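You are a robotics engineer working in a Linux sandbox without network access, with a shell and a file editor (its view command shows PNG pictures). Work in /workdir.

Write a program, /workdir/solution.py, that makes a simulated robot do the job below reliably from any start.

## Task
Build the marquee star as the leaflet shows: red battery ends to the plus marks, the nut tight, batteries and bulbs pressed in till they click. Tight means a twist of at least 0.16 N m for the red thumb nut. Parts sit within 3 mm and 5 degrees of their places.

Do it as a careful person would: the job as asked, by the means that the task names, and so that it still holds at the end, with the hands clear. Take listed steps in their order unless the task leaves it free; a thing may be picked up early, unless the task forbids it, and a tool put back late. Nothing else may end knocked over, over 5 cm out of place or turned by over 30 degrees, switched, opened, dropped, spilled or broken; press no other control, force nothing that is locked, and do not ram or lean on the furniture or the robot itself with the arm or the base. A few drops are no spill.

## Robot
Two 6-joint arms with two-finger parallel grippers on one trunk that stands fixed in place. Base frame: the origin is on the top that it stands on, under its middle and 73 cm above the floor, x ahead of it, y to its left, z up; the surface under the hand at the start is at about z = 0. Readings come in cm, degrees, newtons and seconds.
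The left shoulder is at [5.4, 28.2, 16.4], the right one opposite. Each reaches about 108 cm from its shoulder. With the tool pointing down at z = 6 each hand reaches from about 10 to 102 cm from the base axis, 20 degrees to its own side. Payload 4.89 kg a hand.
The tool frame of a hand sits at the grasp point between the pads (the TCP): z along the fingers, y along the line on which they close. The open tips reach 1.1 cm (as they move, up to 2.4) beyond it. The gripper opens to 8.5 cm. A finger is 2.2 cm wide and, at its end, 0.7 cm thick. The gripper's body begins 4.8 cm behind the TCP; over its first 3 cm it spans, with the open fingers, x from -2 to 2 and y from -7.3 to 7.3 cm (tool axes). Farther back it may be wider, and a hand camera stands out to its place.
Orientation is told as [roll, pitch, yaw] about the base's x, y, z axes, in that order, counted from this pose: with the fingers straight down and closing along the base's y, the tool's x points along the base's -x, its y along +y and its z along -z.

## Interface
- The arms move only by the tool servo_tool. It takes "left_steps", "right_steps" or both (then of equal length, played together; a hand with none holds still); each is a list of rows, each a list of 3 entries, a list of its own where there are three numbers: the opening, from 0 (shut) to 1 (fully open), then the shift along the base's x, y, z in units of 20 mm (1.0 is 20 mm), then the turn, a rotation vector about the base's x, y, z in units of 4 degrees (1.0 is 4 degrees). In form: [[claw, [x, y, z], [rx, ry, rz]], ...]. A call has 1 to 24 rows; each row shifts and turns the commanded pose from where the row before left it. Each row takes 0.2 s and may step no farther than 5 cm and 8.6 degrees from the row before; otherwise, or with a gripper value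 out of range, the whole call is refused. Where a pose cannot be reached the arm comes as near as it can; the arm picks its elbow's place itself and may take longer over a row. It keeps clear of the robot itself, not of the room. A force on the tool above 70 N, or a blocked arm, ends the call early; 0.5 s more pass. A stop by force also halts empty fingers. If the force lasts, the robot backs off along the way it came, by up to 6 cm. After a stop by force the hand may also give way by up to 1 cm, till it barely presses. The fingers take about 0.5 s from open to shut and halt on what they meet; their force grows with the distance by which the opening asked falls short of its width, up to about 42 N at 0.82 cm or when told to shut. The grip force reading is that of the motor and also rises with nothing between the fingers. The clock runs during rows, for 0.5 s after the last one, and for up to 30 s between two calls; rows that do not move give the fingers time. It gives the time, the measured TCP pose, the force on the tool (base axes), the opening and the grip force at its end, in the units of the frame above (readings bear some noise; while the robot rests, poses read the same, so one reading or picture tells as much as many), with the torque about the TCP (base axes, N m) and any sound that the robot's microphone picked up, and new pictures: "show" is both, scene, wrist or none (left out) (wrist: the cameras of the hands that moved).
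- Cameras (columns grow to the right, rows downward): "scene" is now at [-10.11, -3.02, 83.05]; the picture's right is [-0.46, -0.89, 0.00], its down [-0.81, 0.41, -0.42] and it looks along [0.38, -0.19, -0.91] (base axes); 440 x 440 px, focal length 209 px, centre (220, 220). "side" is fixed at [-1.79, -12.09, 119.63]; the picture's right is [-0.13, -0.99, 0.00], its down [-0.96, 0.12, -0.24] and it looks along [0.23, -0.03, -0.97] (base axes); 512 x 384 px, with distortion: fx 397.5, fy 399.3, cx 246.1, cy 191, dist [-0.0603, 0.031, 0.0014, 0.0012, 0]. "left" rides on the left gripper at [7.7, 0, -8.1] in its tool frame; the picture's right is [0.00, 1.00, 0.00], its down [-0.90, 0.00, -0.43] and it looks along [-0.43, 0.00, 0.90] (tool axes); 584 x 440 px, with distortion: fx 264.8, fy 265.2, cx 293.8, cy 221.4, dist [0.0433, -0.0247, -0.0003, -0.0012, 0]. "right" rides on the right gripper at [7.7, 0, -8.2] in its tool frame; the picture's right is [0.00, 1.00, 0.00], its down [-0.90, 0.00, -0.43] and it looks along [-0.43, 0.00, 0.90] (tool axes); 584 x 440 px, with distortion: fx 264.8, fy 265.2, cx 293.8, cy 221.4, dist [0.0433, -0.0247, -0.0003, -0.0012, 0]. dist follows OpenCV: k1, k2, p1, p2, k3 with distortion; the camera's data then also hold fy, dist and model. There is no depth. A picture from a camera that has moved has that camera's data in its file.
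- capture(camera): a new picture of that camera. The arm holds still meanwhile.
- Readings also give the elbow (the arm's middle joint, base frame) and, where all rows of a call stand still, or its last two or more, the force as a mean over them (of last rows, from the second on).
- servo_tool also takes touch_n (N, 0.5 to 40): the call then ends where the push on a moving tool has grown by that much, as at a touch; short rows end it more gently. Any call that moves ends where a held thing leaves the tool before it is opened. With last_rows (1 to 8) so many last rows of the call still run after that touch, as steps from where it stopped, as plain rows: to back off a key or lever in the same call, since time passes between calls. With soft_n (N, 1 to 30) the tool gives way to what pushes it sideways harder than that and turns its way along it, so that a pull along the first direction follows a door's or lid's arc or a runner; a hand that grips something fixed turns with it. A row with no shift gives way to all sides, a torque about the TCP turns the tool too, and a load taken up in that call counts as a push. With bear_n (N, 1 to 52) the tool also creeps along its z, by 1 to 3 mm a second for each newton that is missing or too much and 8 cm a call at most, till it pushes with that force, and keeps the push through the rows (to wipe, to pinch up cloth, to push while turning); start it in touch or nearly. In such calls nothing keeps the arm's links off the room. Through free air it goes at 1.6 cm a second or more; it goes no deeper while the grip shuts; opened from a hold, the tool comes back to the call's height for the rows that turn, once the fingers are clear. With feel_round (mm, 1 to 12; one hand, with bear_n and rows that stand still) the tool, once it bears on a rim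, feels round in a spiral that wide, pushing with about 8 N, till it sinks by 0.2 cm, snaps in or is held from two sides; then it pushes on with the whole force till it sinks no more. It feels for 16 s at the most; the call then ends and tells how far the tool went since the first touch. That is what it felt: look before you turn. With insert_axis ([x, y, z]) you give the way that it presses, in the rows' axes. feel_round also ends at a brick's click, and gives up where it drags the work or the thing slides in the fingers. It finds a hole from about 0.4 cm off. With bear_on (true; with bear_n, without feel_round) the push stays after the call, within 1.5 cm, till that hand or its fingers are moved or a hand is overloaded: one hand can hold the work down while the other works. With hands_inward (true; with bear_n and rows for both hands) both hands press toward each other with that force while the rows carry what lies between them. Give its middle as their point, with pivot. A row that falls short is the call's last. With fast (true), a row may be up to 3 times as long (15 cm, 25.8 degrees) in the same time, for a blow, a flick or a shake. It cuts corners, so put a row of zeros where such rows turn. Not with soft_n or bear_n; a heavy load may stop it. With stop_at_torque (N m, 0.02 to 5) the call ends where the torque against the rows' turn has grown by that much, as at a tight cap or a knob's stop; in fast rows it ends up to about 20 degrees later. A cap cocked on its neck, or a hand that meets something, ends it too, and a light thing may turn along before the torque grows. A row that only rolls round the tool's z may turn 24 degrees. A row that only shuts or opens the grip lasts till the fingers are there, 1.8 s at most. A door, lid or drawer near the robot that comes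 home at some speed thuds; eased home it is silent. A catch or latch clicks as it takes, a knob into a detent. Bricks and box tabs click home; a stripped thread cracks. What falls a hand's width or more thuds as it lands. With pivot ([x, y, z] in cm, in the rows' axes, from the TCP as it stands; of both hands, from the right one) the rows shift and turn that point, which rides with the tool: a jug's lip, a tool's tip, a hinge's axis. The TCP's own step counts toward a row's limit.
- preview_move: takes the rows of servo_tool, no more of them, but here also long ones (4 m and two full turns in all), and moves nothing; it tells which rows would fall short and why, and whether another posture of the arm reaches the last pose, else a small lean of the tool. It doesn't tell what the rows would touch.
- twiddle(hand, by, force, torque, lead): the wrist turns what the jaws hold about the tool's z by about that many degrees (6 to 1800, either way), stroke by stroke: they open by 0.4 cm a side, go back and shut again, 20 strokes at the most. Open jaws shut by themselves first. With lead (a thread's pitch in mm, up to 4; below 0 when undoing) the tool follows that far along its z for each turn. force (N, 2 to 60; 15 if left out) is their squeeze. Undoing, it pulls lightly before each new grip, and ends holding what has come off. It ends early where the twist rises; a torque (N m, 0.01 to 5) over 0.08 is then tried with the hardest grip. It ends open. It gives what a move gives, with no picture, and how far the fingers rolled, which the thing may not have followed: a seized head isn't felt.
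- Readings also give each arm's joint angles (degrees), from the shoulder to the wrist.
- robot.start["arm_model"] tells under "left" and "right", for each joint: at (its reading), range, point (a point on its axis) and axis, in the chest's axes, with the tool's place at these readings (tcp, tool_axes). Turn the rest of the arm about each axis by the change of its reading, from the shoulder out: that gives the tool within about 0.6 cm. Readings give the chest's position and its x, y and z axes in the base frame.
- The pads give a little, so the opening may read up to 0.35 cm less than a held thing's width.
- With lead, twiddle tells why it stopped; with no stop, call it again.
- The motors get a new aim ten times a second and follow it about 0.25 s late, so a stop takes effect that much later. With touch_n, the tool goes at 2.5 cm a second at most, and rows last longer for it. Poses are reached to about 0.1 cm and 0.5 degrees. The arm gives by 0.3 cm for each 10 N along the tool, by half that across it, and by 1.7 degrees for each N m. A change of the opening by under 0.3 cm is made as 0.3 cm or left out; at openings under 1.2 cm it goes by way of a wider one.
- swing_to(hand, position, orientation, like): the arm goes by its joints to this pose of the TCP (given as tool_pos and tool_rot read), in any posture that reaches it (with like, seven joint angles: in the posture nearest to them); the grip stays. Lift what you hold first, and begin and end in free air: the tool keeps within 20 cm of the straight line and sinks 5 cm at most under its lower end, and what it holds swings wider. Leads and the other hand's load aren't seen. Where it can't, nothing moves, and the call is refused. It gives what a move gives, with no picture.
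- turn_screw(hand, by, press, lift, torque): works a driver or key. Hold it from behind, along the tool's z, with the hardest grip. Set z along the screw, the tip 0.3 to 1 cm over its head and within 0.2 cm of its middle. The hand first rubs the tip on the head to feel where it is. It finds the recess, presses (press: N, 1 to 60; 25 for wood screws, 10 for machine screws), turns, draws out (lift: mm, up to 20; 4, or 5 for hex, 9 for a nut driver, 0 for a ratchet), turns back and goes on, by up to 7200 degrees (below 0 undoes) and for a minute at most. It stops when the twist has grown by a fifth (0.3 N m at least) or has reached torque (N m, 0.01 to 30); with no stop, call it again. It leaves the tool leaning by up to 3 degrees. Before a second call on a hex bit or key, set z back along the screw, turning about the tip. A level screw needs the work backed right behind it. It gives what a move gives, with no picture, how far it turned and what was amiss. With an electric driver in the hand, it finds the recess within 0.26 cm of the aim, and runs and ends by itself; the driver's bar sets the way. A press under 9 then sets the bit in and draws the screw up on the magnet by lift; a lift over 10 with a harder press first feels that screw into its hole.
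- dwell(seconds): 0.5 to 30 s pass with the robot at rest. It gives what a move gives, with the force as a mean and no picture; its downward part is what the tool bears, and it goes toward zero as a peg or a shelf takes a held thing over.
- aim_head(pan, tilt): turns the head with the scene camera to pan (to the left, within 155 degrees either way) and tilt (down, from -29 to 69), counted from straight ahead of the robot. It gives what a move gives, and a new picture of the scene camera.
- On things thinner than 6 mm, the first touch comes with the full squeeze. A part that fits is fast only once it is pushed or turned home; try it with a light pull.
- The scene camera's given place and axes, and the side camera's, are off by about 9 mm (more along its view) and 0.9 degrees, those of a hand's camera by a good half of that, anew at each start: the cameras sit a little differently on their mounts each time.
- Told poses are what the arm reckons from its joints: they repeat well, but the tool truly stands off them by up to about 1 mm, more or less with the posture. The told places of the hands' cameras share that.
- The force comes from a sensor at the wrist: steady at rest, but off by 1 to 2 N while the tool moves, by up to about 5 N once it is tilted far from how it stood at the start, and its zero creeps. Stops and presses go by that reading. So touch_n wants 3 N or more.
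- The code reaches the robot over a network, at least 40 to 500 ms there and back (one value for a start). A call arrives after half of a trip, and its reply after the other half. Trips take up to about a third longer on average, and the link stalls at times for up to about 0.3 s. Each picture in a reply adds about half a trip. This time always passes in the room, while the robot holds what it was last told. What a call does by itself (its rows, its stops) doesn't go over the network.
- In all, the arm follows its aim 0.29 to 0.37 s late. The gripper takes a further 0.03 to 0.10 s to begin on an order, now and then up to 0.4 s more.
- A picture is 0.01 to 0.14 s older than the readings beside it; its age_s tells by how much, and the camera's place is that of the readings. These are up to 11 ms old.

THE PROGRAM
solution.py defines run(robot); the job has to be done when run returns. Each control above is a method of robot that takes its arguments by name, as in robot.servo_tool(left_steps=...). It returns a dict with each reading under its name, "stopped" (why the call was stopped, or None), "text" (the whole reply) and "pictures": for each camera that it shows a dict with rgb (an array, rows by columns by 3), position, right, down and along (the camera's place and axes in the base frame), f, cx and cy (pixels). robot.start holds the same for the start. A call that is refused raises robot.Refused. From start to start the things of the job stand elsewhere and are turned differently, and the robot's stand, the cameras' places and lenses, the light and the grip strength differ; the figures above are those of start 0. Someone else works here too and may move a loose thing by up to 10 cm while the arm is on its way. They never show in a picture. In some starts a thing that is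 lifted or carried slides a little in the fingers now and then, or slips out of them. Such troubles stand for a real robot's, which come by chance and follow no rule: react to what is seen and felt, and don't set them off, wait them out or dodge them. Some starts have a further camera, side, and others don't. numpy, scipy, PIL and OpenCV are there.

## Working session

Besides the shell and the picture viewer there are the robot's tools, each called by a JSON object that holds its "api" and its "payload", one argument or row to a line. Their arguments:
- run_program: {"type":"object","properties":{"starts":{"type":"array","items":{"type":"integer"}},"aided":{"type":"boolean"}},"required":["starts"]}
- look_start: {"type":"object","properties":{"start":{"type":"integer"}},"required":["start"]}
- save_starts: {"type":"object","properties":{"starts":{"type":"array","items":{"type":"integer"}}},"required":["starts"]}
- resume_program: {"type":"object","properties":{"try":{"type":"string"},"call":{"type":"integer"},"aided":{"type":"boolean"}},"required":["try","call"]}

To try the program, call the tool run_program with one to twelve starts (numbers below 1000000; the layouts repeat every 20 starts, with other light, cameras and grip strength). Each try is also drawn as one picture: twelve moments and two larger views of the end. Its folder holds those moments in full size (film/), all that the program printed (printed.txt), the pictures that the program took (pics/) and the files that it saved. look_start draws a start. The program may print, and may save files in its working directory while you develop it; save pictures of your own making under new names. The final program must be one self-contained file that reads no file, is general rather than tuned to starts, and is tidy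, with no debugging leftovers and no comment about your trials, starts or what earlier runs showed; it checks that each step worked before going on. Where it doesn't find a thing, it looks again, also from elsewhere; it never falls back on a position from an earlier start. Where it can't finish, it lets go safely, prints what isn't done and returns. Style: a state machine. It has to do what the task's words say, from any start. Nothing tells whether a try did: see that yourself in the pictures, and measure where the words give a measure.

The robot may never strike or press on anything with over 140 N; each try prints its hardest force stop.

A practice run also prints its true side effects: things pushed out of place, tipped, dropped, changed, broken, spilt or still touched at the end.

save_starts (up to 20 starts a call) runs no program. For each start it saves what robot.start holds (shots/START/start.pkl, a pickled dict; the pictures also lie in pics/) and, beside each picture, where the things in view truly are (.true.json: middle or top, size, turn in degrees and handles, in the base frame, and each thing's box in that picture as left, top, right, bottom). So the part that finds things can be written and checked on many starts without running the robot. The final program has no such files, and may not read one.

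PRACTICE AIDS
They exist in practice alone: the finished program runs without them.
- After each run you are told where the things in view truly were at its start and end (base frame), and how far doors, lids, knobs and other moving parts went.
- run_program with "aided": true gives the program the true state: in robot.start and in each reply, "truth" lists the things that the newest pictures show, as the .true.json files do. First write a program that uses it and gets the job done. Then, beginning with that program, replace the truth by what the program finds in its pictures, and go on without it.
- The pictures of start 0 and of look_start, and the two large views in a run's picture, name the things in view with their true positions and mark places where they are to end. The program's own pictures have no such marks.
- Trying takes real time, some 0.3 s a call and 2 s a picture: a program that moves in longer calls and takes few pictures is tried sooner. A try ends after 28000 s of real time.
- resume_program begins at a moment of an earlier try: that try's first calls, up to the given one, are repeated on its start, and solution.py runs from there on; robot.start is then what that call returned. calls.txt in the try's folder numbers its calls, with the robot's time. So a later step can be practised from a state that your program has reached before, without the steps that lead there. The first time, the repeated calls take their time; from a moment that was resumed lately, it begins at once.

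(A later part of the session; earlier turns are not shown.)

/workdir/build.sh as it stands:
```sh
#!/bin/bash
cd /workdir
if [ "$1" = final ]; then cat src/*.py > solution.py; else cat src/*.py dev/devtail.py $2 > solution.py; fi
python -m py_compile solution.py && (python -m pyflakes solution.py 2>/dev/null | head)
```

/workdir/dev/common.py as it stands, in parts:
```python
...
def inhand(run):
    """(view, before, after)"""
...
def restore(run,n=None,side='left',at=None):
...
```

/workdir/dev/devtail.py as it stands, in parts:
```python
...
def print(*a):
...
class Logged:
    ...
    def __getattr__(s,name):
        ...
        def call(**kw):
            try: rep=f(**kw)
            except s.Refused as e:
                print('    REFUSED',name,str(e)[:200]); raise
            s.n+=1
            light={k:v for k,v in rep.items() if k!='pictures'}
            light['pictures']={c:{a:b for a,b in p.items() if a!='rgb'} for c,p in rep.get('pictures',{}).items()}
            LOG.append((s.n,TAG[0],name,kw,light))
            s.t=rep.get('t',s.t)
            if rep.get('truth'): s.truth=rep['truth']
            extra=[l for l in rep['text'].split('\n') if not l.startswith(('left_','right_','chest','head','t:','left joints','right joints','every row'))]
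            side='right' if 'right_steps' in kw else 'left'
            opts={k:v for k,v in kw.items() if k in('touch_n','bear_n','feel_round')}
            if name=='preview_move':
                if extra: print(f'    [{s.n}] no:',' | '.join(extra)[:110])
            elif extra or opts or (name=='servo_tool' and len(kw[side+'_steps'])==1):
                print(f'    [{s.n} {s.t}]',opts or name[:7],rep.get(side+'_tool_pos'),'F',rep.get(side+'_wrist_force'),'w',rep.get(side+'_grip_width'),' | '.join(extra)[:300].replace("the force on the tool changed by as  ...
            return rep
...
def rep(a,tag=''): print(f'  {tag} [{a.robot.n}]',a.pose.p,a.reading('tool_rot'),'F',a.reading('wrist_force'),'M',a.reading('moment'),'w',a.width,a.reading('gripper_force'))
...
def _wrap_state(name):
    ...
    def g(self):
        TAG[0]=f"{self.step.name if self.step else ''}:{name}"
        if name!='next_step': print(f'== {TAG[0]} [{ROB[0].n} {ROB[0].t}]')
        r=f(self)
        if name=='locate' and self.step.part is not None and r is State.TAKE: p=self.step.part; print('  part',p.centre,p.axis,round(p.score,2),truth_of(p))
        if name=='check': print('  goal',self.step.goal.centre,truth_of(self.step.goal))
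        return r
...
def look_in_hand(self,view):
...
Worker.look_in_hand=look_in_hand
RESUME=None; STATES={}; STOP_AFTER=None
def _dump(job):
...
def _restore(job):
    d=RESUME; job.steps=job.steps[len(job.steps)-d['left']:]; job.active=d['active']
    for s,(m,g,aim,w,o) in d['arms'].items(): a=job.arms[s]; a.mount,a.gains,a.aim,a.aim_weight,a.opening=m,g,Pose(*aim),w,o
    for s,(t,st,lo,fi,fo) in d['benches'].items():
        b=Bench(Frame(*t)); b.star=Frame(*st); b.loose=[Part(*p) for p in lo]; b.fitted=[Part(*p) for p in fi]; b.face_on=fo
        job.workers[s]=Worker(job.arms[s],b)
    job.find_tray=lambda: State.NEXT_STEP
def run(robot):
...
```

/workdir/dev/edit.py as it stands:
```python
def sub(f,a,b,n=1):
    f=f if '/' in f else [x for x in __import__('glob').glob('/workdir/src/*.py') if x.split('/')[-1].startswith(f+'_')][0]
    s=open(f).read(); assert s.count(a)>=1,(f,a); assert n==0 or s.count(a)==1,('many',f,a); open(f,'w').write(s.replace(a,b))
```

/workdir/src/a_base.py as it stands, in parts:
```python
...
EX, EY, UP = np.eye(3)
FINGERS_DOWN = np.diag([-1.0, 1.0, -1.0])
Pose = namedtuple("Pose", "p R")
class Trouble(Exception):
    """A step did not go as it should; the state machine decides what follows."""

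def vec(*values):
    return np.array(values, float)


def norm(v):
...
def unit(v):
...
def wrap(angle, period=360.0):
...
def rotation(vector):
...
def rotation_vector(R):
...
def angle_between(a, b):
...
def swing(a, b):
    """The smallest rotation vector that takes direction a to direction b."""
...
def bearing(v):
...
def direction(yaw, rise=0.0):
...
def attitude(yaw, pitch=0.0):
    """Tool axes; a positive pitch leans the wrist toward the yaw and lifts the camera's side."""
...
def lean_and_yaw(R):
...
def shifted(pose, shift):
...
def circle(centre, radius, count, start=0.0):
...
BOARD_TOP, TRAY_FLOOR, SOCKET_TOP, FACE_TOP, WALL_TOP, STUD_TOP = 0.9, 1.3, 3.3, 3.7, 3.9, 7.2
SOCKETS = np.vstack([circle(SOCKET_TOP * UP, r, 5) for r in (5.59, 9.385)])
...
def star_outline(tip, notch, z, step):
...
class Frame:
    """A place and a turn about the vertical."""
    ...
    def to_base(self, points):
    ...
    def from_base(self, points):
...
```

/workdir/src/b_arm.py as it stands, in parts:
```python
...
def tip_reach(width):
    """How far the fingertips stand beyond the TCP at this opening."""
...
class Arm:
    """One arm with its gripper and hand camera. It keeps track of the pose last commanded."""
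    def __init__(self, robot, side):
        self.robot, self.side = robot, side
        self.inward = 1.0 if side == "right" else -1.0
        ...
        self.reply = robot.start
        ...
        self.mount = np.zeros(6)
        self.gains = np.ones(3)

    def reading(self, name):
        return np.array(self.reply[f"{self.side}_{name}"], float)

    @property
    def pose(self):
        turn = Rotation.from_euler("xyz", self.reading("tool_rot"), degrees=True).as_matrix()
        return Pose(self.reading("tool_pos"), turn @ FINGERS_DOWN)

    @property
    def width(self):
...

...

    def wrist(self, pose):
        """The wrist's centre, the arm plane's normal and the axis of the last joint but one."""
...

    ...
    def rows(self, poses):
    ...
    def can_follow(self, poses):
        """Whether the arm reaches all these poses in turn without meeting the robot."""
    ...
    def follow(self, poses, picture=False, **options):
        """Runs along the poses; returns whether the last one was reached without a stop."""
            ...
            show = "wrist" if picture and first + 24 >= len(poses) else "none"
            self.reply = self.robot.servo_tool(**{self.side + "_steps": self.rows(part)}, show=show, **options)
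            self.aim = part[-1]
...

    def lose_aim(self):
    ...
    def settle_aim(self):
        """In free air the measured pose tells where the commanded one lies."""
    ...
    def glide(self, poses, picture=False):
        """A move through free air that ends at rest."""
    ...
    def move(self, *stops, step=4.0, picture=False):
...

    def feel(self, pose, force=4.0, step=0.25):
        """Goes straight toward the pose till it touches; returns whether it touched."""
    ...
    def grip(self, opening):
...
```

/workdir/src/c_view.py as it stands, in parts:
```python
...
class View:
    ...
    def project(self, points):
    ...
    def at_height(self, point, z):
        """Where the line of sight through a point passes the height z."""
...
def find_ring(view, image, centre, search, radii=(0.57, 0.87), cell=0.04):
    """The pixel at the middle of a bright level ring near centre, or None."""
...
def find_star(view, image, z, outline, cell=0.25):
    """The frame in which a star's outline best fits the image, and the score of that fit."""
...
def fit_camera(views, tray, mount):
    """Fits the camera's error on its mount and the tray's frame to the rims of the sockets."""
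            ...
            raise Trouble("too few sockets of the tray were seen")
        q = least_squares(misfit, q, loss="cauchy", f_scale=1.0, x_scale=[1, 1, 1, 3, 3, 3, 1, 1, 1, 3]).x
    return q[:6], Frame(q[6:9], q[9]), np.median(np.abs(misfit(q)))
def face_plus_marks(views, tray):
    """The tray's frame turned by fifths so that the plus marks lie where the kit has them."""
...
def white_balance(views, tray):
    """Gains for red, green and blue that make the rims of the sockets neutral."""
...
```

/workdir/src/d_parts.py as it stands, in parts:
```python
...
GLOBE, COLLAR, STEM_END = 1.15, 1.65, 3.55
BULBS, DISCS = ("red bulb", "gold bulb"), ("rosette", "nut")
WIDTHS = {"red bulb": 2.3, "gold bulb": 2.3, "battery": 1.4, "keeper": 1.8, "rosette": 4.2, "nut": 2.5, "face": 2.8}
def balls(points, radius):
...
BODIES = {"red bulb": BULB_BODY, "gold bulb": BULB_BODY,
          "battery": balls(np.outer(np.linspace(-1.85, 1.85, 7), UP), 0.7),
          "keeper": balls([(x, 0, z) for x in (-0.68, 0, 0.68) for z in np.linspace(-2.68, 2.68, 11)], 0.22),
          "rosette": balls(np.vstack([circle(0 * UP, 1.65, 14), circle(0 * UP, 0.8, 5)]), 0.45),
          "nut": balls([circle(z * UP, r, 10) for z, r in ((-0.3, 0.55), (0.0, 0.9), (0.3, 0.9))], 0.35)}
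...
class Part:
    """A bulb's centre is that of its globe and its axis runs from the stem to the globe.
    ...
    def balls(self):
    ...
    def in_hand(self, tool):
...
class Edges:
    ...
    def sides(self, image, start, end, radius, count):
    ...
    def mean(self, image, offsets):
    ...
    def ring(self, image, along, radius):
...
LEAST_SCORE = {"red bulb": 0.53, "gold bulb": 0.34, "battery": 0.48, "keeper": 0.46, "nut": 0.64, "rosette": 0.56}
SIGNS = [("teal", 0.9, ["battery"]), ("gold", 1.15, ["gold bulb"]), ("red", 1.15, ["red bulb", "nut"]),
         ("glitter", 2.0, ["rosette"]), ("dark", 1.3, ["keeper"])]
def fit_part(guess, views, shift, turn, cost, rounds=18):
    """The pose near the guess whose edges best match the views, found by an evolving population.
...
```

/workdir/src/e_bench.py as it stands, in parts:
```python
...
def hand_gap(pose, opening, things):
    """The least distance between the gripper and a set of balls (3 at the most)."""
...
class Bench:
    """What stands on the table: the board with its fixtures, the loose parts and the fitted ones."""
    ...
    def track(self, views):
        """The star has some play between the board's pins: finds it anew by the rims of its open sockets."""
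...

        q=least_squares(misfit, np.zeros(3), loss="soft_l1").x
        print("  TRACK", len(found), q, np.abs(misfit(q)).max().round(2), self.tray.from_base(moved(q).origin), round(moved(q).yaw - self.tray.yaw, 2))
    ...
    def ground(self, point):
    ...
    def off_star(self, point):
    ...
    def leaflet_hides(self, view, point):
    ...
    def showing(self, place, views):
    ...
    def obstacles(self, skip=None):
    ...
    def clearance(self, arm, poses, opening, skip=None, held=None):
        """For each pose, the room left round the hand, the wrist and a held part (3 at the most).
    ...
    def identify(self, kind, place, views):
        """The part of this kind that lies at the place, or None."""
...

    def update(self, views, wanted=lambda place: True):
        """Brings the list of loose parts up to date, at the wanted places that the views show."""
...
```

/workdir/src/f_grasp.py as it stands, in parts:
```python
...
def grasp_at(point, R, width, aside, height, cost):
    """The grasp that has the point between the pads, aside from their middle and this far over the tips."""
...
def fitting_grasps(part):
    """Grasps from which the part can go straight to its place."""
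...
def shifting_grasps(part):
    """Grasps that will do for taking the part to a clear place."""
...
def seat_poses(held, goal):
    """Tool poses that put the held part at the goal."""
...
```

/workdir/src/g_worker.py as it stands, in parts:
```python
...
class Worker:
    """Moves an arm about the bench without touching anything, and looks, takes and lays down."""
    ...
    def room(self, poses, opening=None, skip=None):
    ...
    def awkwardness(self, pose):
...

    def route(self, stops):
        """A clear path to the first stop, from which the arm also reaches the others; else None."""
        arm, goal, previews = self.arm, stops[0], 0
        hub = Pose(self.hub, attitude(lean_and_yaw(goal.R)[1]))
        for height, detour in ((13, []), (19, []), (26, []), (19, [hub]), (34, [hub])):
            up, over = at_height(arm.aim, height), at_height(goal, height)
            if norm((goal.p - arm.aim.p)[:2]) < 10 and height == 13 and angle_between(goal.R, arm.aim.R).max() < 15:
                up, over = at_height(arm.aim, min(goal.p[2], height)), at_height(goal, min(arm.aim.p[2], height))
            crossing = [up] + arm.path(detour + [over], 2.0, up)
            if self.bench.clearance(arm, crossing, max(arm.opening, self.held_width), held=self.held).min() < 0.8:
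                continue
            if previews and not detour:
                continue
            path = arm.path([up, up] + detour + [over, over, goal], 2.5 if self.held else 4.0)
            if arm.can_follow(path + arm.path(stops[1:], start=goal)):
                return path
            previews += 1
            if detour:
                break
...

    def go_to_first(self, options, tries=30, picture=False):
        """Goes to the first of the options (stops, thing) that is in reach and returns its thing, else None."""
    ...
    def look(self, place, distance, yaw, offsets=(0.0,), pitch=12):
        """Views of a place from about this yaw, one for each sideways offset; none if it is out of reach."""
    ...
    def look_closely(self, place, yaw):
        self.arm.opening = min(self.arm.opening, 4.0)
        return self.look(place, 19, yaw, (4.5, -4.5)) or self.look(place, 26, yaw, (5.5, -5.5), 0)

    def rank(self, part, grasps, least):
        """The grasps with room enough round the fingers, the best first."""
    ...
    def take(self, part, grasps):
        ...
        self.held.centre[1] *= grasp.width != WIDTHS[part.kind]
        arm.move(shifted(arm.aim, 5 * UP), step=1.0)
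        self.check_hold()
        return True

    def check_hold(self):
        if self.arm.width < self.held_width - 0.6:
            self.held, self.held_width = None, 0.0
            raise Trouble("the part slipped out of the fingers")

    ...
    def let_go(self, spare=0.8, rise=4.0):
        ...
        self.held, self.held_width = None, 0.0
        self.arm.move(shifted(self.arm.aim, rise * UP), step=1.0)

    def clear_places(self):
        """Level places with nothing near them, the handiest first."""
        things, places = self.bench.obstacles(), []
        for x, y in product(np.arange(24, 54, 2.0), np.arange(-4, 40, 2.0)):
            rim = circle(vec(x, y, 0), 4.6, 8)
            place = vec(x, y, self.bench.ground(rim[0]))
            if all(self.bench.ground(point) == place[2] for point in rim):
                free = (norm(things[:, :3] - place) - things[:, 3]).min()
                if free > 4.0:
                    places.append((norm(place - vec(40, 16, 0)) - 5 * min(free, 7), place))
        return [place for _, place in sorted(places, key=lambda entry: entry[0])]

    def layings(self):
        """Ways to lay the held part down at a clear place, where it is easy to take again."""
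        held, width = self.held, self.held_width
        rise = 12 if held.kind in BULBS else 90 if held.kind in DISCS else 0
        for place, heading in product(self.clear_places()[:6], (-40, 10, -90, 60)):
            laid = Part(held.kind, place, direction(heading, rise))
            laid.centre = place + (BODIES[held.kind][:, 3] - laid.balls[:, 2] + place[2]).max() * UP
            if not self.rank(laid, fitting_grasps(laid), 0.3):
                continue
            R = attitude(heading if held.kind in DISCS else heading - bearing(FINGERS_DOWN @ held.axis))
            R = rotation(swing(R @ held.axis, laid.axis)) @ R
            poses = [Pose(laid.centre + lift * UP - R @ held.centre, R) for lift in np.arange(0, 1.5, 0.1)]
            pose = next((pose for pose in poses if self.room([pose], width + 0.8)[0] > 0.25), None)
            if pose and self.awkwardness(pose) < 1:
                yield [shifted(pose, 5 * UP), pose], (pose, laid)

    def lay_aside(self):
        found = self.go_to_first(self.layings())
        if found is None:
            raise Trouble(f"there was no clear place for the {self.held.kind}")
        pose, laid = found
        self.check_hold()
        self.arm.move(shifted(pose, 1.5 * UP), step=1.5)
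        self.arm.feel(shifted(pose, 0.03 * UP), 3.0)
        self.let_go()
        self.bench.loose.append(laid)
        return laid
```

View /workdir/view/a.png

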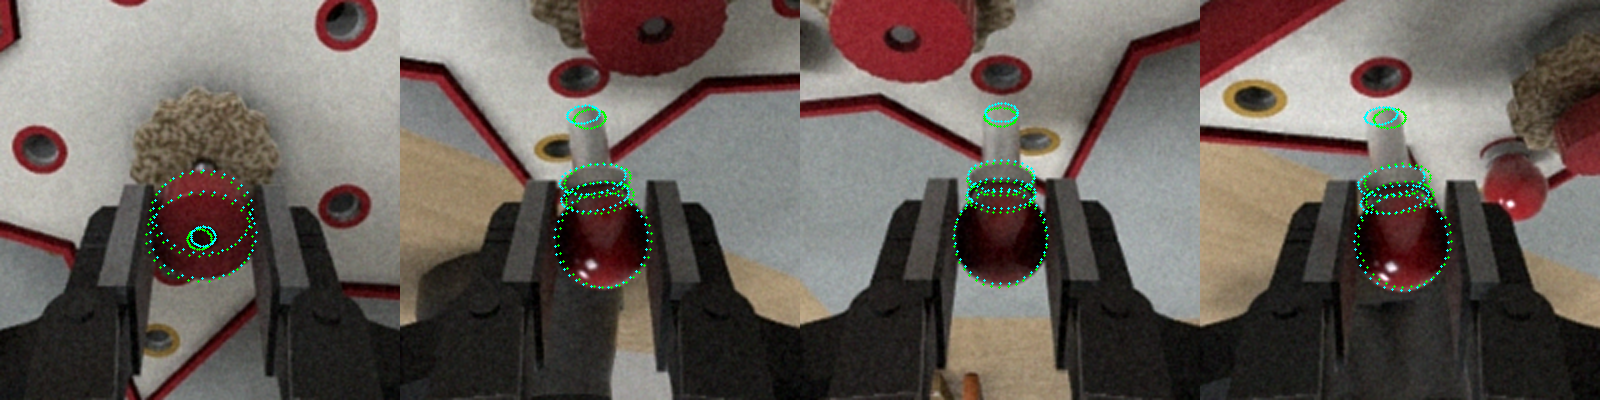

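```bash
cd /workdir && cat > dev/e.py <<'E'
from edit import sub
import re
def between(f,a,b,new):
    import glob
    f=[x for x in glob.glob('/workdir/src/*.py') if x.split('/')[-1].startswith(f+'_')][0]
    s=open(f).read(); i=s.index(a); j=s.index(b,i) if b else len(s); open(f,'w').write(s[:i]+new+s[j:])
open('/workdir/dev/edit.py','a').write('''
def between(f,a,b,new):
    import glob
    f=[x for x in glob.glob('/workdir/src/*.py') if x.split('/')[-1].startswith(f+'_')][0]
    s=open(f).read(); i=s.index(a); j=s.index(b,i) if b else len(s); open(f,'w').write(s[:i]+new+s[j:])
''')
sub('a','''

def vec(*values):''','''

class OutOfReach(Trouble):
    """This arm cannot get there; the other one may."""


def vec(*values):''')
# ---- arm
sub('b','''        self.gains = np.ones(3)
''','''        self.gains = np.ones(3)
        self.clicks = 0

    def send(self, control, **arguments):
        try:
            self.reply = getattr(self.robot, control)(**arguments)
        except self.robot.Refused as refusal:
            raise Trouble(f"the {self.side} arm refused a move: {refusal}") from refusal
        self.clicks += any(sound in self.reply["text"].partition("heard:")[2] for sound in ("snap", "click"))
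''')
between('b','    @property\n    def clicked','    def wrist(','')
sub('b','''self.reply = self.robot.servo_tool(**{self.side + "_steps": self.rows(part)}, show=show, **options)''','''self.send("servo_tool", **{self.side + "_steps": self.rows(part)}, show=show, **options)''')
sub('b','''    def feel(self''','''    def rise(self, height):
        """Goes straight up by this much, or as far as the arm reaches."""
        poses = self.path([shifted(self.aim, height * UP)], 1.0)
        if not self.follow(poses + poses[-1:]) and self.stopped:
            raise Trouble(f"the {self.side} arm was stopped as it rose")
        self.settle_aim()

    def feel(self''')
# ---- bench
between('e','    def update(self','',
'''    def update(self, views, wanted, stray=None):
        """Brings the list of loose parts up to date, at the wanted places that the views show.

        On the star itself only a stray part of the kind named is looked for.
        """
        def examined(kind, place):
            return wanted(place) and (kind == stray or self.off_star(place))

        self.loose = [part for part in self.loose
                      if not (examined(part.kind, part.centre) and self.showing(part.centre, views))]
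        for colour, size, kinds in SIGNS:
            spots = [(view, spot) for view in views for spot in view.spots(getattr(view, colour), size, 1.7)]
            tried = []
            for view, spot in sorted(spots, key=lambda s: norm(s[0].eye - s[1])):
                spot = view.at_height(spot, self.ground(view.at_height(spot, FACE_TOP)) + 0.9)
                known = self.loose + self.fitted
                if (self.leaflet_hides(view, spot)
                        or any((norm(b[:, :3] - spot) - b[:, 3]).min() < 0.3 for b in [p.balls for p in known] + tried)):
                    continue
                tried.append(balls(spot, 0.3))
                parts = [self.identify(kind, spot, views) for kind in kinds if examined(kind, spot)]
                best = max(filter(None, parts), key=lambda part: part.score, default=None)
                if best and all(norm(best.centre - other.centre) > 1.3 for other in known):
                    self.loose.append(best)


''')
sub('e','q=least_squares','q = least_squares')
# ---- worker
between('g','    def route(self','    def go_to_first','''    def route(self, stops):
        """A clear path to the first stop, from which the arm also reaches the others; else None."""
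        arm, goal = self.arm, stops[0]
        hub = Pose(self.hub, attitude(lean_and_yaw(goal.R)[1]))
        near = norm((goal.p - arm.aim.p)[:2]) < 10 and angle_between(goal.R, arm.aim.R).max() < 15
        lowest = min(max(goal.p[2], arm.aim.p[2]), 13) if near else 13
        for detour, heights in (([], (lowest, 14, 19, 26)), ([hub], (11.5, 19, 34))):
            for height in heights:
                up, over = at_height(arm.aim, height), at_height(goal, height)
                crossing = arm.path(detour + [over], 2.0, up)
                if self.bench.clearance(arm, crossing, max(arm.opening, self.held_width), held=self.held).min() > 0.8:
                    path = arm.path([up, up] + detour + [over, over, goal], 2.5 if self.held_width else 4.0)
                    if arm.can_follow(path + arm.path(stops[1:], start=goal)):
                        return path
                    break
        return None

''')
sub('g','''        arm.move(shifted(arm.aim, 5 * UP), step=1.0)
        self.check_hold()
        return True

    def check_hold(self):
        if self.arm.width < self.held_width - 0.6:
            self.held, self.held_width = None, 0.0
''','''        arm.rise(5.5)
        self.check_hold()
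        return True

    @property
    def holding(self):
        return self.held_width > 0 and self.arm.width > 0.4 * self.held_width

    def check_hold(self):
        if not self.holding:
''')
sub('g','''        self.arm.move(shifted(self.arm.aim, rise * UP), step=1.0)
''','''        self.arm.rise(rise)
''')
between('g','    def clear_places','',
'''    def clear_places(self):
        """Level places with nothing near them, the handiest first."""
        things, places = self.bench.obstacles(), []
        for x, y in product(np.arange(24, 54, 2.0), np.arange(-4, 40, 2.0)):
            rim = circle(vec(x, y, 0), 4.6, 8)
            place = vec(x, y, self.bench.ground(rim[0]))
            if all(self.bench.ground(point) == place[2] for point in rim):
                free = (norm(things[:, :3] - place) - things[:, 3]).min()
                if free > 4.0:
                    places.append((norm(place - vec(40, 16, 0)) - 5 * min(free, 7), place))
        return [place for _, place in sorted(places, key=lambda entry: entry[0])]

    def layings(self):
        """Ways to lay the held part down at a clear place: best so that it is easy to take again, else anyhow."""
        held, width, places = self.held, self.held_width, self.clear_places()
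        rise = 12 if held.kind in BULBS else 90 if held.kind in DISCS else 0
        for place, heading in product(places[:6], (-40, 10, -90, 60)):
            laid = Part(held.kind, place, direction(heading, rise))
            laid.centre = place + (BODIES[held.kind][:, 3] - laid.balls[:, 2] + place[2]).max() * UP
            if not self.rank(laid, fitting_grasps(laid), 0.3):
                continue
            R = attitude(heading if held.kind in DISCS else heading - bearing(FINGERS_DOWN @ held.axis))
            R = rotation(swing(R @ held.axis, laid.axis)) @ R
            poses = [Pose(laid.centre + lift * UP - R @ held.centre, R) for lift in np.arange(0, 1.5, 0.1)]
            pose = next((pose for pose in poses if self.room([pose], width + 0.8)[0] > 0.25), None)
            if pose and self.awkwardness(pose) < 1:
                yield [shifted(pose, 6.5 * UP), pose], (pose, laid)
        for place in places[::4]:
            pose = Pose(place + (tip_reach(width) + 0.1) * UP, attitude(0))
            yield [shifted(pose, 9 * UP), pose], (pose, held.carried(pose))

    def lay_aside(self):
        found = self.go_to_first(self.layings())
        if found is None:
            raise Trouble(f"there was no clear place for the {self.held.kind}")
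        pose, laid = found
        self.check_hold()
        self.arm.feel(shifted(pose, 0.03 * UP), 3.0)
        self.let_go()
        self.bench.loose.append(laid)


''')
E
python dev/e.py && cat > src/h_steps.py <<'E'
# ---------------------------------------------------------------- the steps of the leaflet

class Step:
    """Puts one loose part at its goal. The kinds differ in how they go in and in how they are made fast."""
    side = "left"
    entry = STUD_TOP        # the height at which the part begins to go in
    proud = 0.0             # how far over its goal it rests before it is made fast
    lift_range = 0.8        # how much higher it may be let go where the fingers need the room
    spare = 0.5             # how far the fingers open to let go

    def __init__(self, name, kind, centre, axis):
        self.name, self.kind, self.centre, self.axis = name, kind, vec(*centre), vec(*axis)
        self.part = self.worker = self.arm = self.bench = None
        self.arrived = self.fast = False

    def begin(self, worker):
        self.worker, self.arm, self.bench = worker, worker.arm, worker.bench

    @property
    def goal(self):
        star = self.bench.star
        return Part(self.kind, star.to_base(self.centre), rotation(star.yaw * UP) @ self.axis)

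    def good_grasps(self, part):
        grasps = self.worker.rank(part, fitting_grasps(part), 0.25)
        return grasps if self.kind in BULBS + DISCS else [g for g in grasps if self.seats(part.in_hand(g.pose))]

    def locate(self):
        """Looks closely at a part of this kind: one that lies on the star, else the easiest. Tells if it is there."""
        parts = [(part, self.good_grasps(part)) for part in self.bench.loose if part.kind == self.kind]
        if not parts:
            return False
        part, grasps = min(parts, key=lambda e: (self.bench.off_star(e[0].centre), not e[1], e[0].centre[1]))
        self.part, middle = part, part.balls[:, :3].mean(0)
        yaw = lean_and_yaw(grasps[0].pose.R)[1] if grasps and self.kind not in DISCS else 50 * self.arm.inward
        views = self.worker.look_closely(middle, yaw)
        self.bench.loose.remove(part)
        self.bench.update(views, lambda place: norm(place - middle) < 7.5, self.kind)
        near = [other for other in self.bench.loose if other.kind == self.kind and norm(other.centre - part.centre) < 4]
        self.part = min(near, key=lambda other: norm(other.centre - part.centre), default=part)
        return bool(near)

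    def take(self):
        """Takes the part; tells whether it can go to its goal as it is held."""
        self.arrived = self.fast = False
        if self.worker.take(self.part, self.good_grasps(self.part)):
            return True
        if not self.worker.take(self.part, self.worker.rank(self.part, shifting_grasps(self.part), -0.2)):
            raise OutOfReach(f"the fingers cannot get at the {self.kind}")
        return False

    def lay_aside(self):
        self.arrived = False
        self.worker.lay_aside()

    def seats(self, held):
        """Tool poses at which to let go of the held part, the best first."""
        ranked, lifts = [], self.proud + np.arange(0, self.lift_range + 0.01, 0.1)
        homeward = unit((self.arm.foot - self.goal.centre)[:2] + 40 * EX[:2])
        for pose in seat_poses(held, self.goal):
            if self.worker.awkwardness(pose) < 1:
                rooms = self.worker.room([shifted(pose, lift * UP) for lift in lifts], WIDTHS[self.kind] + self.spare)
                k = int(np.argmax(rooms > 0.15))
                merit = (min(rooms[k:k + 2].max(), 0.8) - 2 * lifts[k] - 0.4 * pose.R[:2, 2] @ homeward
                         - self.worker.awkwardness(pose))
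                if rooms[k] > 0.15 and pose.R[2, 2] < -0.55:
                    ranked.append((merit, shifted(pose, lifts[k] * UP)))
        return [pose for _, pose in sorted(ranked, key=lambda entry: -entry[0])]

    def above(self, seat):
        carried = self.worker.held.carried(seat).balls
        return shifted(seat, (self.entry + 1.2 - (carried[:, 2] - carried[:, 3]).min()) * UP)

    def bring(self):
        """Holds the part over its goal, as it sits in the fingers now; returns the tool pose at the goal."""
        worker, seat = self.worker, None
        for _ in range(4):
            seats = self.seats(worker.held)
            if not seats:
                break
            if seat:
                seats.sort(key=lambda pose: angle_between(pose.R, seat.R).max())
                if angle_between(seats[0].R, seat.R).max() < 6 and norm(seats[0].p - seat.p) < 0.7:
                    return seats[0]
            seat = worker.go_to_first([([self.above(pose), pose], pose) for pose in seats], picture=True)
            if seat is None:
                raise OutOfReach(f"the arm cannot bring the {self.kind} to its place")
            view = self.arm.view()
            worker.look_in_hand(view)
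            self.bench.track([view])
        raise Trouble(f"the {self.kind} cannot go in as it is held")

    def sink(self, seat):
        """Lowers the held part to the seat; where it catches on a rim, it feels round for the hole."""
        arm = self.arm
        for _ in range(3):
            touched = arm.feel(Pose(np.r_[arm.aim.p[:2], seat.p[2] - 0.05], arm.aim.R))
            self.worker.check_hold()
            if not touched or arm.pose.p[2] < seat.p[2] + 0.25:
                return
            arm.follow([arm.aim], bear_n=8, feel_round=4, insert_axis=[0, 0, -1])
        raise Trouble(f"the {self.kind} did not go down into its place")

    def fit(self):
        seat, clicks = self.bring(), self.arm.clicks
        self.arrived = True
        self.arm.move(self.above(seat))
        self.sink(seat)
        self.fast = self.arm.clicks > clicks
        self.worker.let_go(self.spare, 5.5)

    def secure(self):
        """Makes the part fast. One that is only laid on needs nothing."""
        self.fast = True

    def reach_down(self, poses, opening):
        """Goes to just over the first of these poses that has room and is in reach, and returns it."""
        self.arm.opening = opening
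        poses = [pose for pose in poses if self.worker.awkwardness(pose) < 1 and self.worker.room([pose])[0] > 0.1]
        pose = self.worker.go_to_first([([shifted(pose, 2.5 * UP), pose], pose) for pose in poses])
        if pose is None:
            raise OutOfReach(f"the fingers cannot reach down to the {self.name}")
        return pose

    def press(self, top, yaws, forces, rub=None):
        """Presses down on the part with the shut fingers, harder by stages, till it clicks."""
        arm = self.arm
        pose = self.reach_down([Pose(top + tip_reach(0) * UP, attitude(yaw)) for yaw in yaws], 0.0)
        if not arm.feel(shifted(pose, -0.3 * UP)) or arm.pose.p[2] > pose.p[2] + self.proud + 0.9:
            raise Trouble(f"the {self.kind} does not stand as it should for pressing")
        clicks = arm.clicks
        for force in forces:
            if rub is not None and force == forces[2]:
                arm.follow(arm.path([arm.aim] * 3 + [shifted(arm.aim, k * rub) for k in (1, -1, 0)], 0.1), bear_n=6)
            arm.follow([arm.aim] * 4, bear_n=force)
            if arm.clicks > clicks or arm.stopped:
                break
        self.fast = arm.clicks > clicks
        arm.rise(4.0)
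        if not self.fast:
            raise Trouble(f"the {self.kind} did not click")

    def seen_at_goal(self, shift, turn):
        """The part as it sits at or near its goal, or None."""
        views = self.worker.look_closely(self.goal.centre, lean_and_yaw(self.arm.aim.R)[1])
        self.bench.track(views)
        part = fit_part(self.goal, views, shift, turn, lambda *pose: 0)
        print("CHECK", self.name, self.bench.star.from_base(part.centre), part.axis, part.score)
        return part if part.score > 0.55 * LEAST_SCORE[self.kind] else None

    def near_goal(self):
        """Whether the part sits so near its goal that it only needs to be made fast."""
        part = self.seen_at_goal(0.5, 0.1) if self.arrived else None
        return part is not None and self.within(part, 0.5, self.proud + 0.9 * (self.proud > 0) + 0.35, 15)

    def within(self, part, aside, height, angle):
        offset = part.centre - self.goal.centre
        turn = 0 if self.kind in BULBS + DISCS else wrap(bearing(part.axis) - bearing(self.goal.axis))
        return norm(offset[:2]) < aside and abs(offset[2]) < height and abs(turn) < (angle if self.proud else 4)

    def check(self):
        part = self.seen_at_goal(0.25, 0.05)
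        if part is None or not self.within(part, 0.3, 0.35, 5):
            raise Trouble(f"the {self.kind} is not seen in its place")
        self.bench.fitted.append(self.goal)


class BatteryStep(Step):
    proud, lift_range, spare = 0.5, 1.0, 0.45

    def sink(self, seat):
        self.arm.feel(seat, 3.0)
        self.worker.check_hold()
        if self.arm.pose.p[2] > seat.p[2] + 0.9:
            raise Trouble("the battery met something over its clips")

    def secure(self):
        if not self.fast:
            self.press(self.goal.centre + 0.7 * UP, self.bench.star.yaw + vec(0, 180), (12, 19, 25, 31, 38),
                       0.25 * self.goal.axis)


class BulbStep(Step):
    entry, proud, spare = FACE_TOP + 0.3, 0.1, 0.8

    def secure(self):
        if not self.fast:
            yaws = lean_and_yaw(self.arm.aim.R)[1] + vec(0, -30, 30, -60, 60, -90, 90, -135, 135)
            self.press(self.goal.centre + GLOBE * UP, yaws, (14, 21, 27, 33, 39, 45, 52))


class NutStep(Step):
    proud, lift_range = 0.6, 0.2
    TORQUE, PITCH = 0.22, 1.0

    def fit(self):
        seat = self.bring()
        self.arrived = True
        self.arm.move(self.above(seat))
        self.sink(shifted(seat, -0.1 * UP))
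        self.turn_home()

    def turn_home(self):
        """Twiddles the nut down till its twist has risen to the torque wanted."""
        arm = self.arm
        self.worker.held, self.worker.held_width = None, 0.0
        for _ in range(3):
            arm.send("twiddle", hand=arm.side, by=1320, force=20, torque=self.TORQUE, lead=self.PITCH)
            arm.lose_aim()
            arm.opening = arm.width
            if arm.stopped:
                break
        self.fast = arm.stopped and "rose to the torque" in arm.reply["stopped"]
        TORQUE_PROBE(self)
        arm.rise(5.0)
        if not self.fast:
            raise Trouble("the nut did not come tight")

    def secure(self):
        if not self.fast:
            grasps = self.worker.rank(self.goal, fitting_grasps(self.goal), -3)
            pose = self.reach_down([shifted(grasp.pose, 0.2 * UP) for grasp in grasps], WIDTHS["nut"] + 1.2)
            if self.arm.feel(pose):
                raise Trouble("the fingers met something above the nut")
            self.turn_home()


class FaceStep(Step):
    """The star face is carried level by its boss. Its pose is that of the middle of its plate's top."""
    side, spare = "right", 0.8
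    RINGS = SOCKETS * (EX + EY)

    def __init__(self):
        super().__init__("star face", "face", (0, 0, FACE_TOP), UP)
        self.face = self.in_hand = None

    def measure(self, views, guess, searches=(0.9, 0.4), firmness=0.3):
        """The face's pose near the guess from the coloured rings round its holes, or None."""
        def pose(q):
            return Pose(guess.p + q[:3], rotation(q[3:]) @ guess.R)

        def misfit(q):
            places = pose(q).p + self.RINGS @ pose(q).R.T
            return np.concatenate([view.project(places[k]) - pixel for view, k, pixel in rings] + [firmness * q])

        q = np.zeros(6)
        for search in searches:
            places = pose(q).p + self.RINGS @ pose(q).R.T
            rings = [(view, k, find_ring(view, view.ink, places[k], search)) for view in views for k in range(len(places))]
            rings = [ring for ring in rings if ring[2] is not None]
            if len(rings) < 4 * len(views) or not rings:
                return None
            q = least_squares(misfit, q, loss="cauchy", f_scale=1.0).x
        print("FACE", len(rings), q, np.median(np.abs(misfit(q))))
        return pose(q)

    def locate(self):
        outline = np.vstack([circle(centre, 0.72, 16) for centre in self.RINGS])
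        places = [self.bench.tray.to_base(vec(x, y, 0)) for x, y in ((-2, -32), (-2, -48), (-2, -14), (10, -38), (-14, -38))]
        for place in ([self.face.p] if self.face else []) + places + [self.bench.tray.origin]:
            for view, height in product(self.worker.look(place * (EX + EY), 32, 0), (1.2, 2.8, 4.4)):
                frame, score = find_star(view, np.maximum(view.red, view.gold), height, outline)
                print("FIND FACE", frame, score)
                rough = self.measure([view], Pose(frame.origin + height * UP, rotation(frame.yaw * UP)), (1.2, 0.9), 0.1)
                self.face = rough and self.measure(self.worker.look(rough.p, 24, 0, (4.5, -4.5)), rough, firmness=0.1)
                if self.face:
                    return True
        return False

    def take(self):
        arm, face = self.arm, self.face
        self.arrived = False
        yaws = sorted((bearing(face.R[:, 0]) + 72 * k for k in range(5)), key=lambda yaw: abs(wrap(yaw - 10)))
        lean = rotation(swing(UP, face.R[:, 2]))
        grasps = [grasp_at(face.p + 0.7 * face.R[:, 2], lean @ attitude(yaw), WIDTHS["face"], 0, 0.5, 0) for yaw in yaws]
        arm.opening = 4.4
        grasp = self.worker.go_to_first([([shifted(g.pose, 4 * UP), g.pose], g) for g in grasps[:3]])
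        if grasp is None:
            raise OutOfReach("the star face is out of reach")
        if arm.feel(grasp.pose) and arm.pose.p[2] > grasp.pose.p[2] + 0.3:
            raise Trouble("the fingers met something above the star face")
        arm.grip(0.0)
        if abs(arm.width + 0.1 - grasp.width) > 0.35:
            raise Trouble("the fingers did not close on the boss of the star face")
        self.worker.held_width = grasp.width
        self.in_hand = Pose((face.p - grasp.pose.p) @ grasp.pose.R, grasp.pose.R.T @ face.R)
        arm.rise(self.above(self.seat()).p[2] - arm.aim.p[2])
        self.worker.check_hold()
        return True

    def lay_aside(self):
        """Lays the face back on the board beside the tray."""
        self.arrived = False
        seat, place = self.seat(), self.bench.tray.to_base(vec(-1, -29, BOARD_TOP + 0.3))
        self.arm.rise(max(self.above(seat).p[2] - self.arm.aim.p[2], 0.5))
        self.carry(shifted(self.above(seat), (place - self.goal.centre) * (EX + EY)))
        self.arm.feel(shifted(seat, place - self.goal.centre), 3.0)
        self.worker.let_go(self.spare, 5.5)
        self.face = Pose(place, self.face.R)

    def seat(self):
        face_yaw = bearing(self.arm.aim.R @ self.in_hand.R[:, 0])
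        R = rotation((face_yaw + wrap(self.bench.star.yaw - face_yaw, 72)) * UP) @ self.in_hand.R.T
        return Pose(self.goal.centre - R @ self.in_hand.p, R)

    def above(self, seat):
        return shifted(seat, (self.entry + 1.5 - FACE_TOP) * UP)

    def carry(self, goal):
        """Carries the face level, in a bow round the arm's own foot."""
        here = self.arm.aim
        middle = vec(max(34.0, (here.p[0] + goal.p[0]) / 2), (here.p[1] + goal.p[1]) / 2, max(here.p[2], goal.p[2]))
        self.arm.move(Pose(middle, here.R), at_height(goal, middle[2]), goal, step=2.0, picture=True)

    def bring(self):
        arm, seat = self.arm, self.seat()
        self.carry(self.above(seat))
        for _ in range(4):
            self.worker.check_hold()
            view = arm.view()
            face = self.measure([view], Pose(view.tool.p + view.tool.R @ self.in_hand.p, view.tool.R @ self.in_hand.R),
                                (1.2, 0.9, 0.4), 0.3)
            if face is None:
                break
            self.in_hand = Pose((face.p - view.tool.p) @ view.tool.R, view.tool.R.T @ face.R)
            before, seat = seat, self.seat()
            if angle_between(before.R, seat.R).max() < 2 and norm(before.p - seat.p) < 0.3:
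                return seat
            arm.move(self.above(seat), picture=True)
        raise Trouble("the star face does not sit well in the fingers")

    def sits_in_tray(self):
        star = self.bench.star
        views = self.worker.look(self.goal.centre, 22, 0, (4.5, -4.5))
        face = self.measure(views, Pose(self.goal.centre, rotation(star.yaw * UP)), firmness=0.1)
        if face is None:
            return False
        print("CHECK face", star.from_base(face.p), rotation_vector(face.R))
        self.face, offset = face, face.p - self.goal.centre
        return norm(offset[:2]) < 0.7 and abs(offset[2]) < 0.2 and angle_between(face.R[:, 2], UP) < 1.0

    def near_goal(self):
        return self.arrived and self.sits_in_tray()

    def check(self):
        if not self.sits_in_tray():
            raise Trouble("the star face does not lie in the tray")
        self.bench.star = Frame(self.face.p - FACE_TOP * UP, bearing(self.face.R[:, 0]))
        self.bench.face_on = True


def leaflet():
    steps = [BatteryStep(f"{which} battery", "battery", (x, 0.1, 2.1), -EY) for which, x in (("first", -2.03), ("second", 2.03))]
    steps += [Step("keeper", "keeper", (0, 0, 3.03), EX), FaceStep(), Step("rosette", "rosette", (0, 0, 5.55), UP),
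              NutStep("thumb nut", "nut", (0, 0, 6.65), UP)]
    for kind, sockets in zip(BULBS, (SOCKETS[:5], SOCKETS[5:])):
        steps += [BulbStep(f"{kind} {n + 1}", kind, (*sockets[k, :2], FACE_TOP + 1.5), UP) for n, k in enumerate((3, 4, 2, 0, 1))]
    return steps


E
cat > src/i_job.py <<'E'
# ---------------------------------------------------------------- the state machine

# Yaw, pitch, distance and sideways offset of the looks at the tray.
CALIBRATION_LOOKS = {"left": [(-90, 25, 24, 0), (-150, 5, 21, 0), (-60, -10, 24, 7), (10, 20, 24, 0), (-30, 12, 33, -12)],
                     "right": [(0, 25, 24, 0), (-70, 5, 21, 0), (40, -5, 24, 7), (100, 20, 24, 0), (0, 12, 33, -12)]}
# Places to look at for loose parts, in the tray's frame.
USUAL_PLACES = [(-12, 24), (1, 26), (14, 30), (24, 36), (14, 48), (1, 47), (-12, 45)]
STAR_PLACES = [(-12, 4), (-4, -8), (6, -6), (4, 8)]
OUTER_PLACES = [(-24, 26), (-24, 6), (-16, -16), (8, -20), (30, 18), (34, 40), (26, 58), (12, 64), (-2, 62)]
RIGHT_PLACES = [(-14, -16), (0, -14), (10, -18), (22, -30), (10, -40), (-4, -38), (-14, -34)]
MOST_TROUBLES, MOST_SHIFTS = 8, 6


class State(Enum):
    FIND_TRAY, NEXT_STEP, LOCATE, SEARCH, TAKE, LAY_ASIDE, FIT, SECURE, CHECK, RECOVER, FINISH, END = range(12)


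class Job:
    """Each state is the method of the same name and returns the next state."""

    def __init__(self, robot):
        self.arms = {side: Arm(robot, side) for side in ("left", "right")}
        self.workers, self.active, self.bench = {}, None, None
        self.steps, self.step = leaflet(), None
        self.trouble, self.last_seen = None, None
        self.searches = self.shifts = self.troubles = 0

    def run(self):
        state = State.FIND_TRAY
        while state is not State.END:
            try:
                state = getattr(self, state.name.lower())()
            except Trouble as trouble:
                print(f"{self.step.name if self.step else 'start'}: {trouble}")
                self.trouble, self.troubles = trouble, self.troubles + 1
                state = State.RECOVER if self.step and self.troubles <= MOST_TROUBLES else State.FINISH

    def park(self, side):
        arm = self.arms[side]
        if side in self.workers:
            self.workers[side].go_to_first([([Pose(vec(38, -22 * arm.inward, 34), attitude(0))], True)])
        arm.move(at_height(arm.aim, 22), Pose(vec(38, -27 * arm.inward, 55), attitude(0)),
                 Pose(vec(38, -24 * arm.inward, 85), attitude(0, -70)))

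    def use(self, side):
        """Gives the room over the bench to one arm."""
        arm = self.arms[side]
        if self.active != side:
            self.park("left" if side == "right" else "right")
            arm.move(Pose(vec(38, -27 * arm.inward, min(arm.aim.p[2], 55)), attitude(0)),
                     Pose(vec(38, -20 * arm.inward, 32), attitude(0)))
            self.active = side
            if side in self.workers:
                self.bench.track(self.workers[side].look(self.bench.star.to_base(SOCKET_TOP * UP), 24, 0))
        if self.bench and side not in self.workers:
            self.calibrate(side, self.bench.star)

    def calibrate(self, side, tray, views=()):
        """Learns how the hand's camera sits, how it tints, and where the tray stands for this arm."""
        arm, views = self.arms[side], list(views)
        worker = Worker(arm, Bench(tray))
        for yaw, pitch, distance, offset in CALIBRATION_LOOKS[side]:
            views += worker.look(tray.to_base(2 * UP), distance, yaw, (offset,), pitch)
            arm.mount, tray, error = fit_camera(views, tray, arm.mount)
        if len(views) < 3 or error > 0.5:
            raise Trouble("the camera could not be calibrated on the tray")
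        arm.gains = white_balance(views, tray)
        if self.bench:
            self.bench.star = tray
        else:
            self.bench = Bench(face_plus_marks(views, tray))
        self.workers[side] = Worker(arm, self.bench)
        print("CAL", side, len(views), arm.mount, tray, error)

    def survey(self, places, yaw, stray=None):
        worker = self.workers[self.active]
        worker.arm.opening = min(worker.arm.opening, 4.0)
        views = [view for x, y in places for view in worker.look(self.bench.tray.to_base(vec(x, y, 1)), 31, yaw)]
        self.bench.update(views, lambda place: True, stray)
        print("PARTS", sorted(p.kind[:3] for p in self.bench.loose))

    def assign(self, side):
        self.use(side)
        self.step.begin(self.workers[side])

    @property
    def missing(self):
        """Whether fewer parts of this step's kind are known than the steps to come need."""
        kind = self.step.kind
        return kind != "face" and (sum(part.kind == kind for part in self.bench.loose)
                                   < sum(step.kind == kind for step in self.steps))

    def find_tray(self):
        self.use("left")
        arm = self.arms["left"]
        for x, y in ((42, -20), (40, -34), (40, 0), (30, -20)):
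            path = arm.path([Pose(vec(x, y, 33), attitude(0, 12))])
            if arm.can_follow(path):
                arm.glide(path, picture=True)
                view = arm.view()
                tray, score = find_star(view, view.red, WALL_TOP, star_outline(13.3, 6.35, 0, 0.1))
                if score > 0.55:
                    self.calibrate("left", tray, [view])
                    self.survey(USUAL_PLACES, -20)
                    return State.NEXT_STEP
        raise Trouble("the tray was not found")

    def next_step(self):
        if not self.steps:
            return State.FINISH
        self.step, self.last_seen = self.steps[0], None
        self.searches = self.shifts = self.troubles = 0
        self.assign(self.step.side)
        return State.LOCATE

    def locate(self):
        if self.missing and self.searches < 2:
            return State.SEARCH
        found = self.step.locate()
        if self.step.part:
            self.last_seen = self.step.part.centre
        return State.TAKE if found else State.SEARCH

    def search(self):
        """Looks for a missing part: first where it was last, then ever farther afield and from other sides."""
        self.searches += 1
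        stage, kind = self.searches, self.step.kind
        if stage > 7:
            print(f"{self.step.name}: no {kind} was found")
            return State.FINISH
        self.assign("right" if stage == 5 or kind == "face" else "left")
        if kind == "face":
            return State.LOCATE
        if stage == 1 and self.last_seen is not None:
            x, y, _ = self.bench.tray.from_base(self.last_seen)
            self.survey([(x - 6, y + 5), (x, y - 5), (x + 6, y + 5)], -20, kind)
        else:
            places = {3: OUTER_PLACES, 5: RIGHT_PLACES, 6: OUTER_PLACES}.get(stage, USUAL_PLACES + STAR_PLACES)
            self.survey(places, (-20, -20, -20, -80, 20, -80, 40)[stage - 1], kind)
        return State.LOCATE

    def take(self):
        self.searches = min(self.searches, 2 * self.missing)
        return State.FIT if self.step.take() else State.LAY_ASIDE

    def lay_aside(self):
        self.step.lay_aside()
        self.shifts += 1
        if self.shifts > MOST_SHIFTS:
            return State.FINISH
        return State.RECOVER if isinstance(self.trouble, OutOfReach) else State.LOCATE

    def fit(self):
        self.step.fit()
        return State.SECURE

    def secure(self):
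        self.step.secure()
        return State.CHECK

    def check(self):
        self.step.check()
        self.steps.pop(0)
        return State.NEXT_STEP

    def recover(self):
        """Frees the hand and finds out how far the step has come."""
        step, worker = self.step, self.workers[self.active]
        if worker.holding:
            worker.arm.rise(max(11.5 - worker.arm.aim.p[2], 0.5))
            return State.LAY_ASIDE
        if worker.held_width:
            self.last_seen, self.searches = worker.arm.pose.p, 0
        worker.let_go(0.8, max(11.5 - worker.arm.aim.p[2], 0.5))
        other = "left" if self.active == "right" else "right"
        self.assign(other if isinstance(self.trouble, OutOfReach) else self.active)
        self.trouble = None
        return State.SECURE if step.near_goal() else State.LOCATE

    def finish(self):
        """Lays down what is held, takes the hand away and tells what is not done."""
        worker = self.workers.get(self.active)
        try:
            if worker and worker.holding:
                self.step.lay_aside()
            elif worker and worker.arm.aim.p[2] < 11:
                worker.let_go(0.8, 11.5 - worker.arm.aim.p[2])
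            self.park(self.active or "left")
        except Trouble as trouble:
            print(f"while clearing the hand: {trouble}")
        print("Not done: " + ", ".join(step.name for step in self.steps) if self.steps else "The star is built.")
        return State.END


def run(robot):
    Job(robot).run()
E
cat > dev/e.py <<'E'
from edit import *
sub('g','''        return self.look(place, 19, yaw, (4.5, -4.5)) or self.look(place, 26, yaw, (5.5, -5.5), 0)''','''        views = self.look(place, 19, yaw, (4.5, -4.5)) or self.look(place, 26, yaw, (5.5, -5.5), 0)
        if not views:
            raise OutOfReach("the camera cannot get over the place")
        return views''')
f='/workdir/dev/devtail.py'
sub(f,'''    for s,(t,st,lo,fi,fo) in d['benches'].items():
        b=Bench(Frame(*t)); b.star=Frame(*st); b.loose=[Part(*p) for p in lo]; b.fitted=[Part(*p) for p in fi]; b.face_on=fo
        job.workers[s]=Worker(job.arms[s],b)
''','''    t,st,lo,fi,fo=d['benches']['left']
    b=Bench(Frame(*t)); b.star=Frame(*st); b.loose=[Part(*p) for p in lo]; b.fitted=[Part(*p) for p in fi]; b.face_on=fo; job.bench=b
    for s in d['benches']: job.workers[s]=Worker(job.arms[s],b)
''')
sub(f,"RESUME=None;",'''PROBE=True
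def TORQUE_PROBE(step):
    if not (PROBE and step.fast): return
    a=step.arm; a.grip(0.0); rep(a,'probe0'); y0=lean_and_yaw(a.pose.R)[1]
    a.follow([Pose(a.aim.p,rotation(-k*0.5*UP)@a.aim.R) for k in range(1,13)],stop_at_torque=0.17); rep(a,'probe1')
    a.grip(a.width+1.0)
RESUME=None;''')
sub(f,"if name=='locate' and self.step.part is not None and r is State.TAKE:","if name=='locate' and self.step.kind!='face' and r is State.TAKE:")
sub(f,"opts={k:v for k,v in kw.items() if k in('touch_n','bear_n','feel_round')}","opts={k:v for k,v in kw.items() if k in('touch_n','bear_n','feel_round','stop_at_torque')}")
sub(f,"'chest','head','t:',","'chest','head','t:','stops so',")
E
python dev/e.py; ./build.sh; python - <<'E'
import sys; sys.path.insert(0,'/workdir/dev')
from common import *
import time
for v,b,a in inhand('013_start13'): pass
w,step=restore('013_start13'); w.held=a; w.held_width=2.3; w.arm.opening=0
t=time.time(); S=step.seats(a); print(time.time()-t,[(int(lean_and_yaw(p.R)[1]),round(float((a.carried(p).centre-step.goal.centre)[2]),2)) for p in S])
for v,b,a in inhand('011_start2'): pass
w,step=restore('012_start2',45); S=step.seats(a); print([(int(lean_and_yaw(p.R)[1]),round(float((a.carried(p).centre-step.goal.centre)[2]),2)) for p in S])
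E
```

```text
0.17048978805541992 [(-120, 0.2), (-105, 0.2), (-135, 0.2), (-90, 0.2), (-75, 0.2), (-59, 0.2), (-45, 0.2), (-150, 0.2), (165, 0.2), (-30, 0.2), (180, 0.2), (-15, 0.2), (150, 0.2), (0, 0.2), (14, 0.2), (45, 0.2), (59, 0.2), (29, 0.4), (-165, 0.6)]
[]
```

```bash
cd /workdir && python - <<'E'
import sys; sys.path.insert(0,'/workdir/dev')
from common import *
for v,b,a in inhand('011_start2'): pass
w,step=restore('012_start2',45)
for h in (b,a):
  pose=seat_poses(h,step.goal)[0]
  print(h.centre,w.room([shifted(pose,l*UP) for l in np.arange(0.3,1.6,.1)],1.85))
things=w.bench.obstacles(); p=shifted(pose,.6*UP)
g=np.array([hand_gap(p,1.85,t[None]) for t in things]); 
for k in np.argsort(g)[:8]: print(w.bench.star.from_base(things[k,:3]),things[k,3],g[k].round(2))
print(w.bench.star.from_base(p.p))
E
```

```text
[1.52 0.   2.4 ] [-0.14 -0.1  -0.09 -0.11 -0.13 -0.15 -0.17 -0.18 -0.2  -0.22 -0.24 -0.25 -0.26]
[ 1.34 -0.09  2.61] [-0.18 -0.2  -0.23 -0.25 -0.27 -0.3  -0.32 -0.35 -0.36 -0.36 -0.36 -0.33 -0.35]
[-0.3 -0.3  3.6] 0.32 -0.25
[-0.3  -0.3   4.07] 0.32 -0.14
[0.  0.  2.9] 0.45 -0.12
[-0.3  -0.3   4.54] 0.32 -0.02
[-0.3  -0.3   5.95] 0.32 0.07
[-0.3  -0.3   5.01] 0.32 0.09
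[-0.3  -0.3   5.48] 0.32 0.16
[0.  0.  2.3] 0.45 0.16
[-1.94 -1.84  4.91]
```

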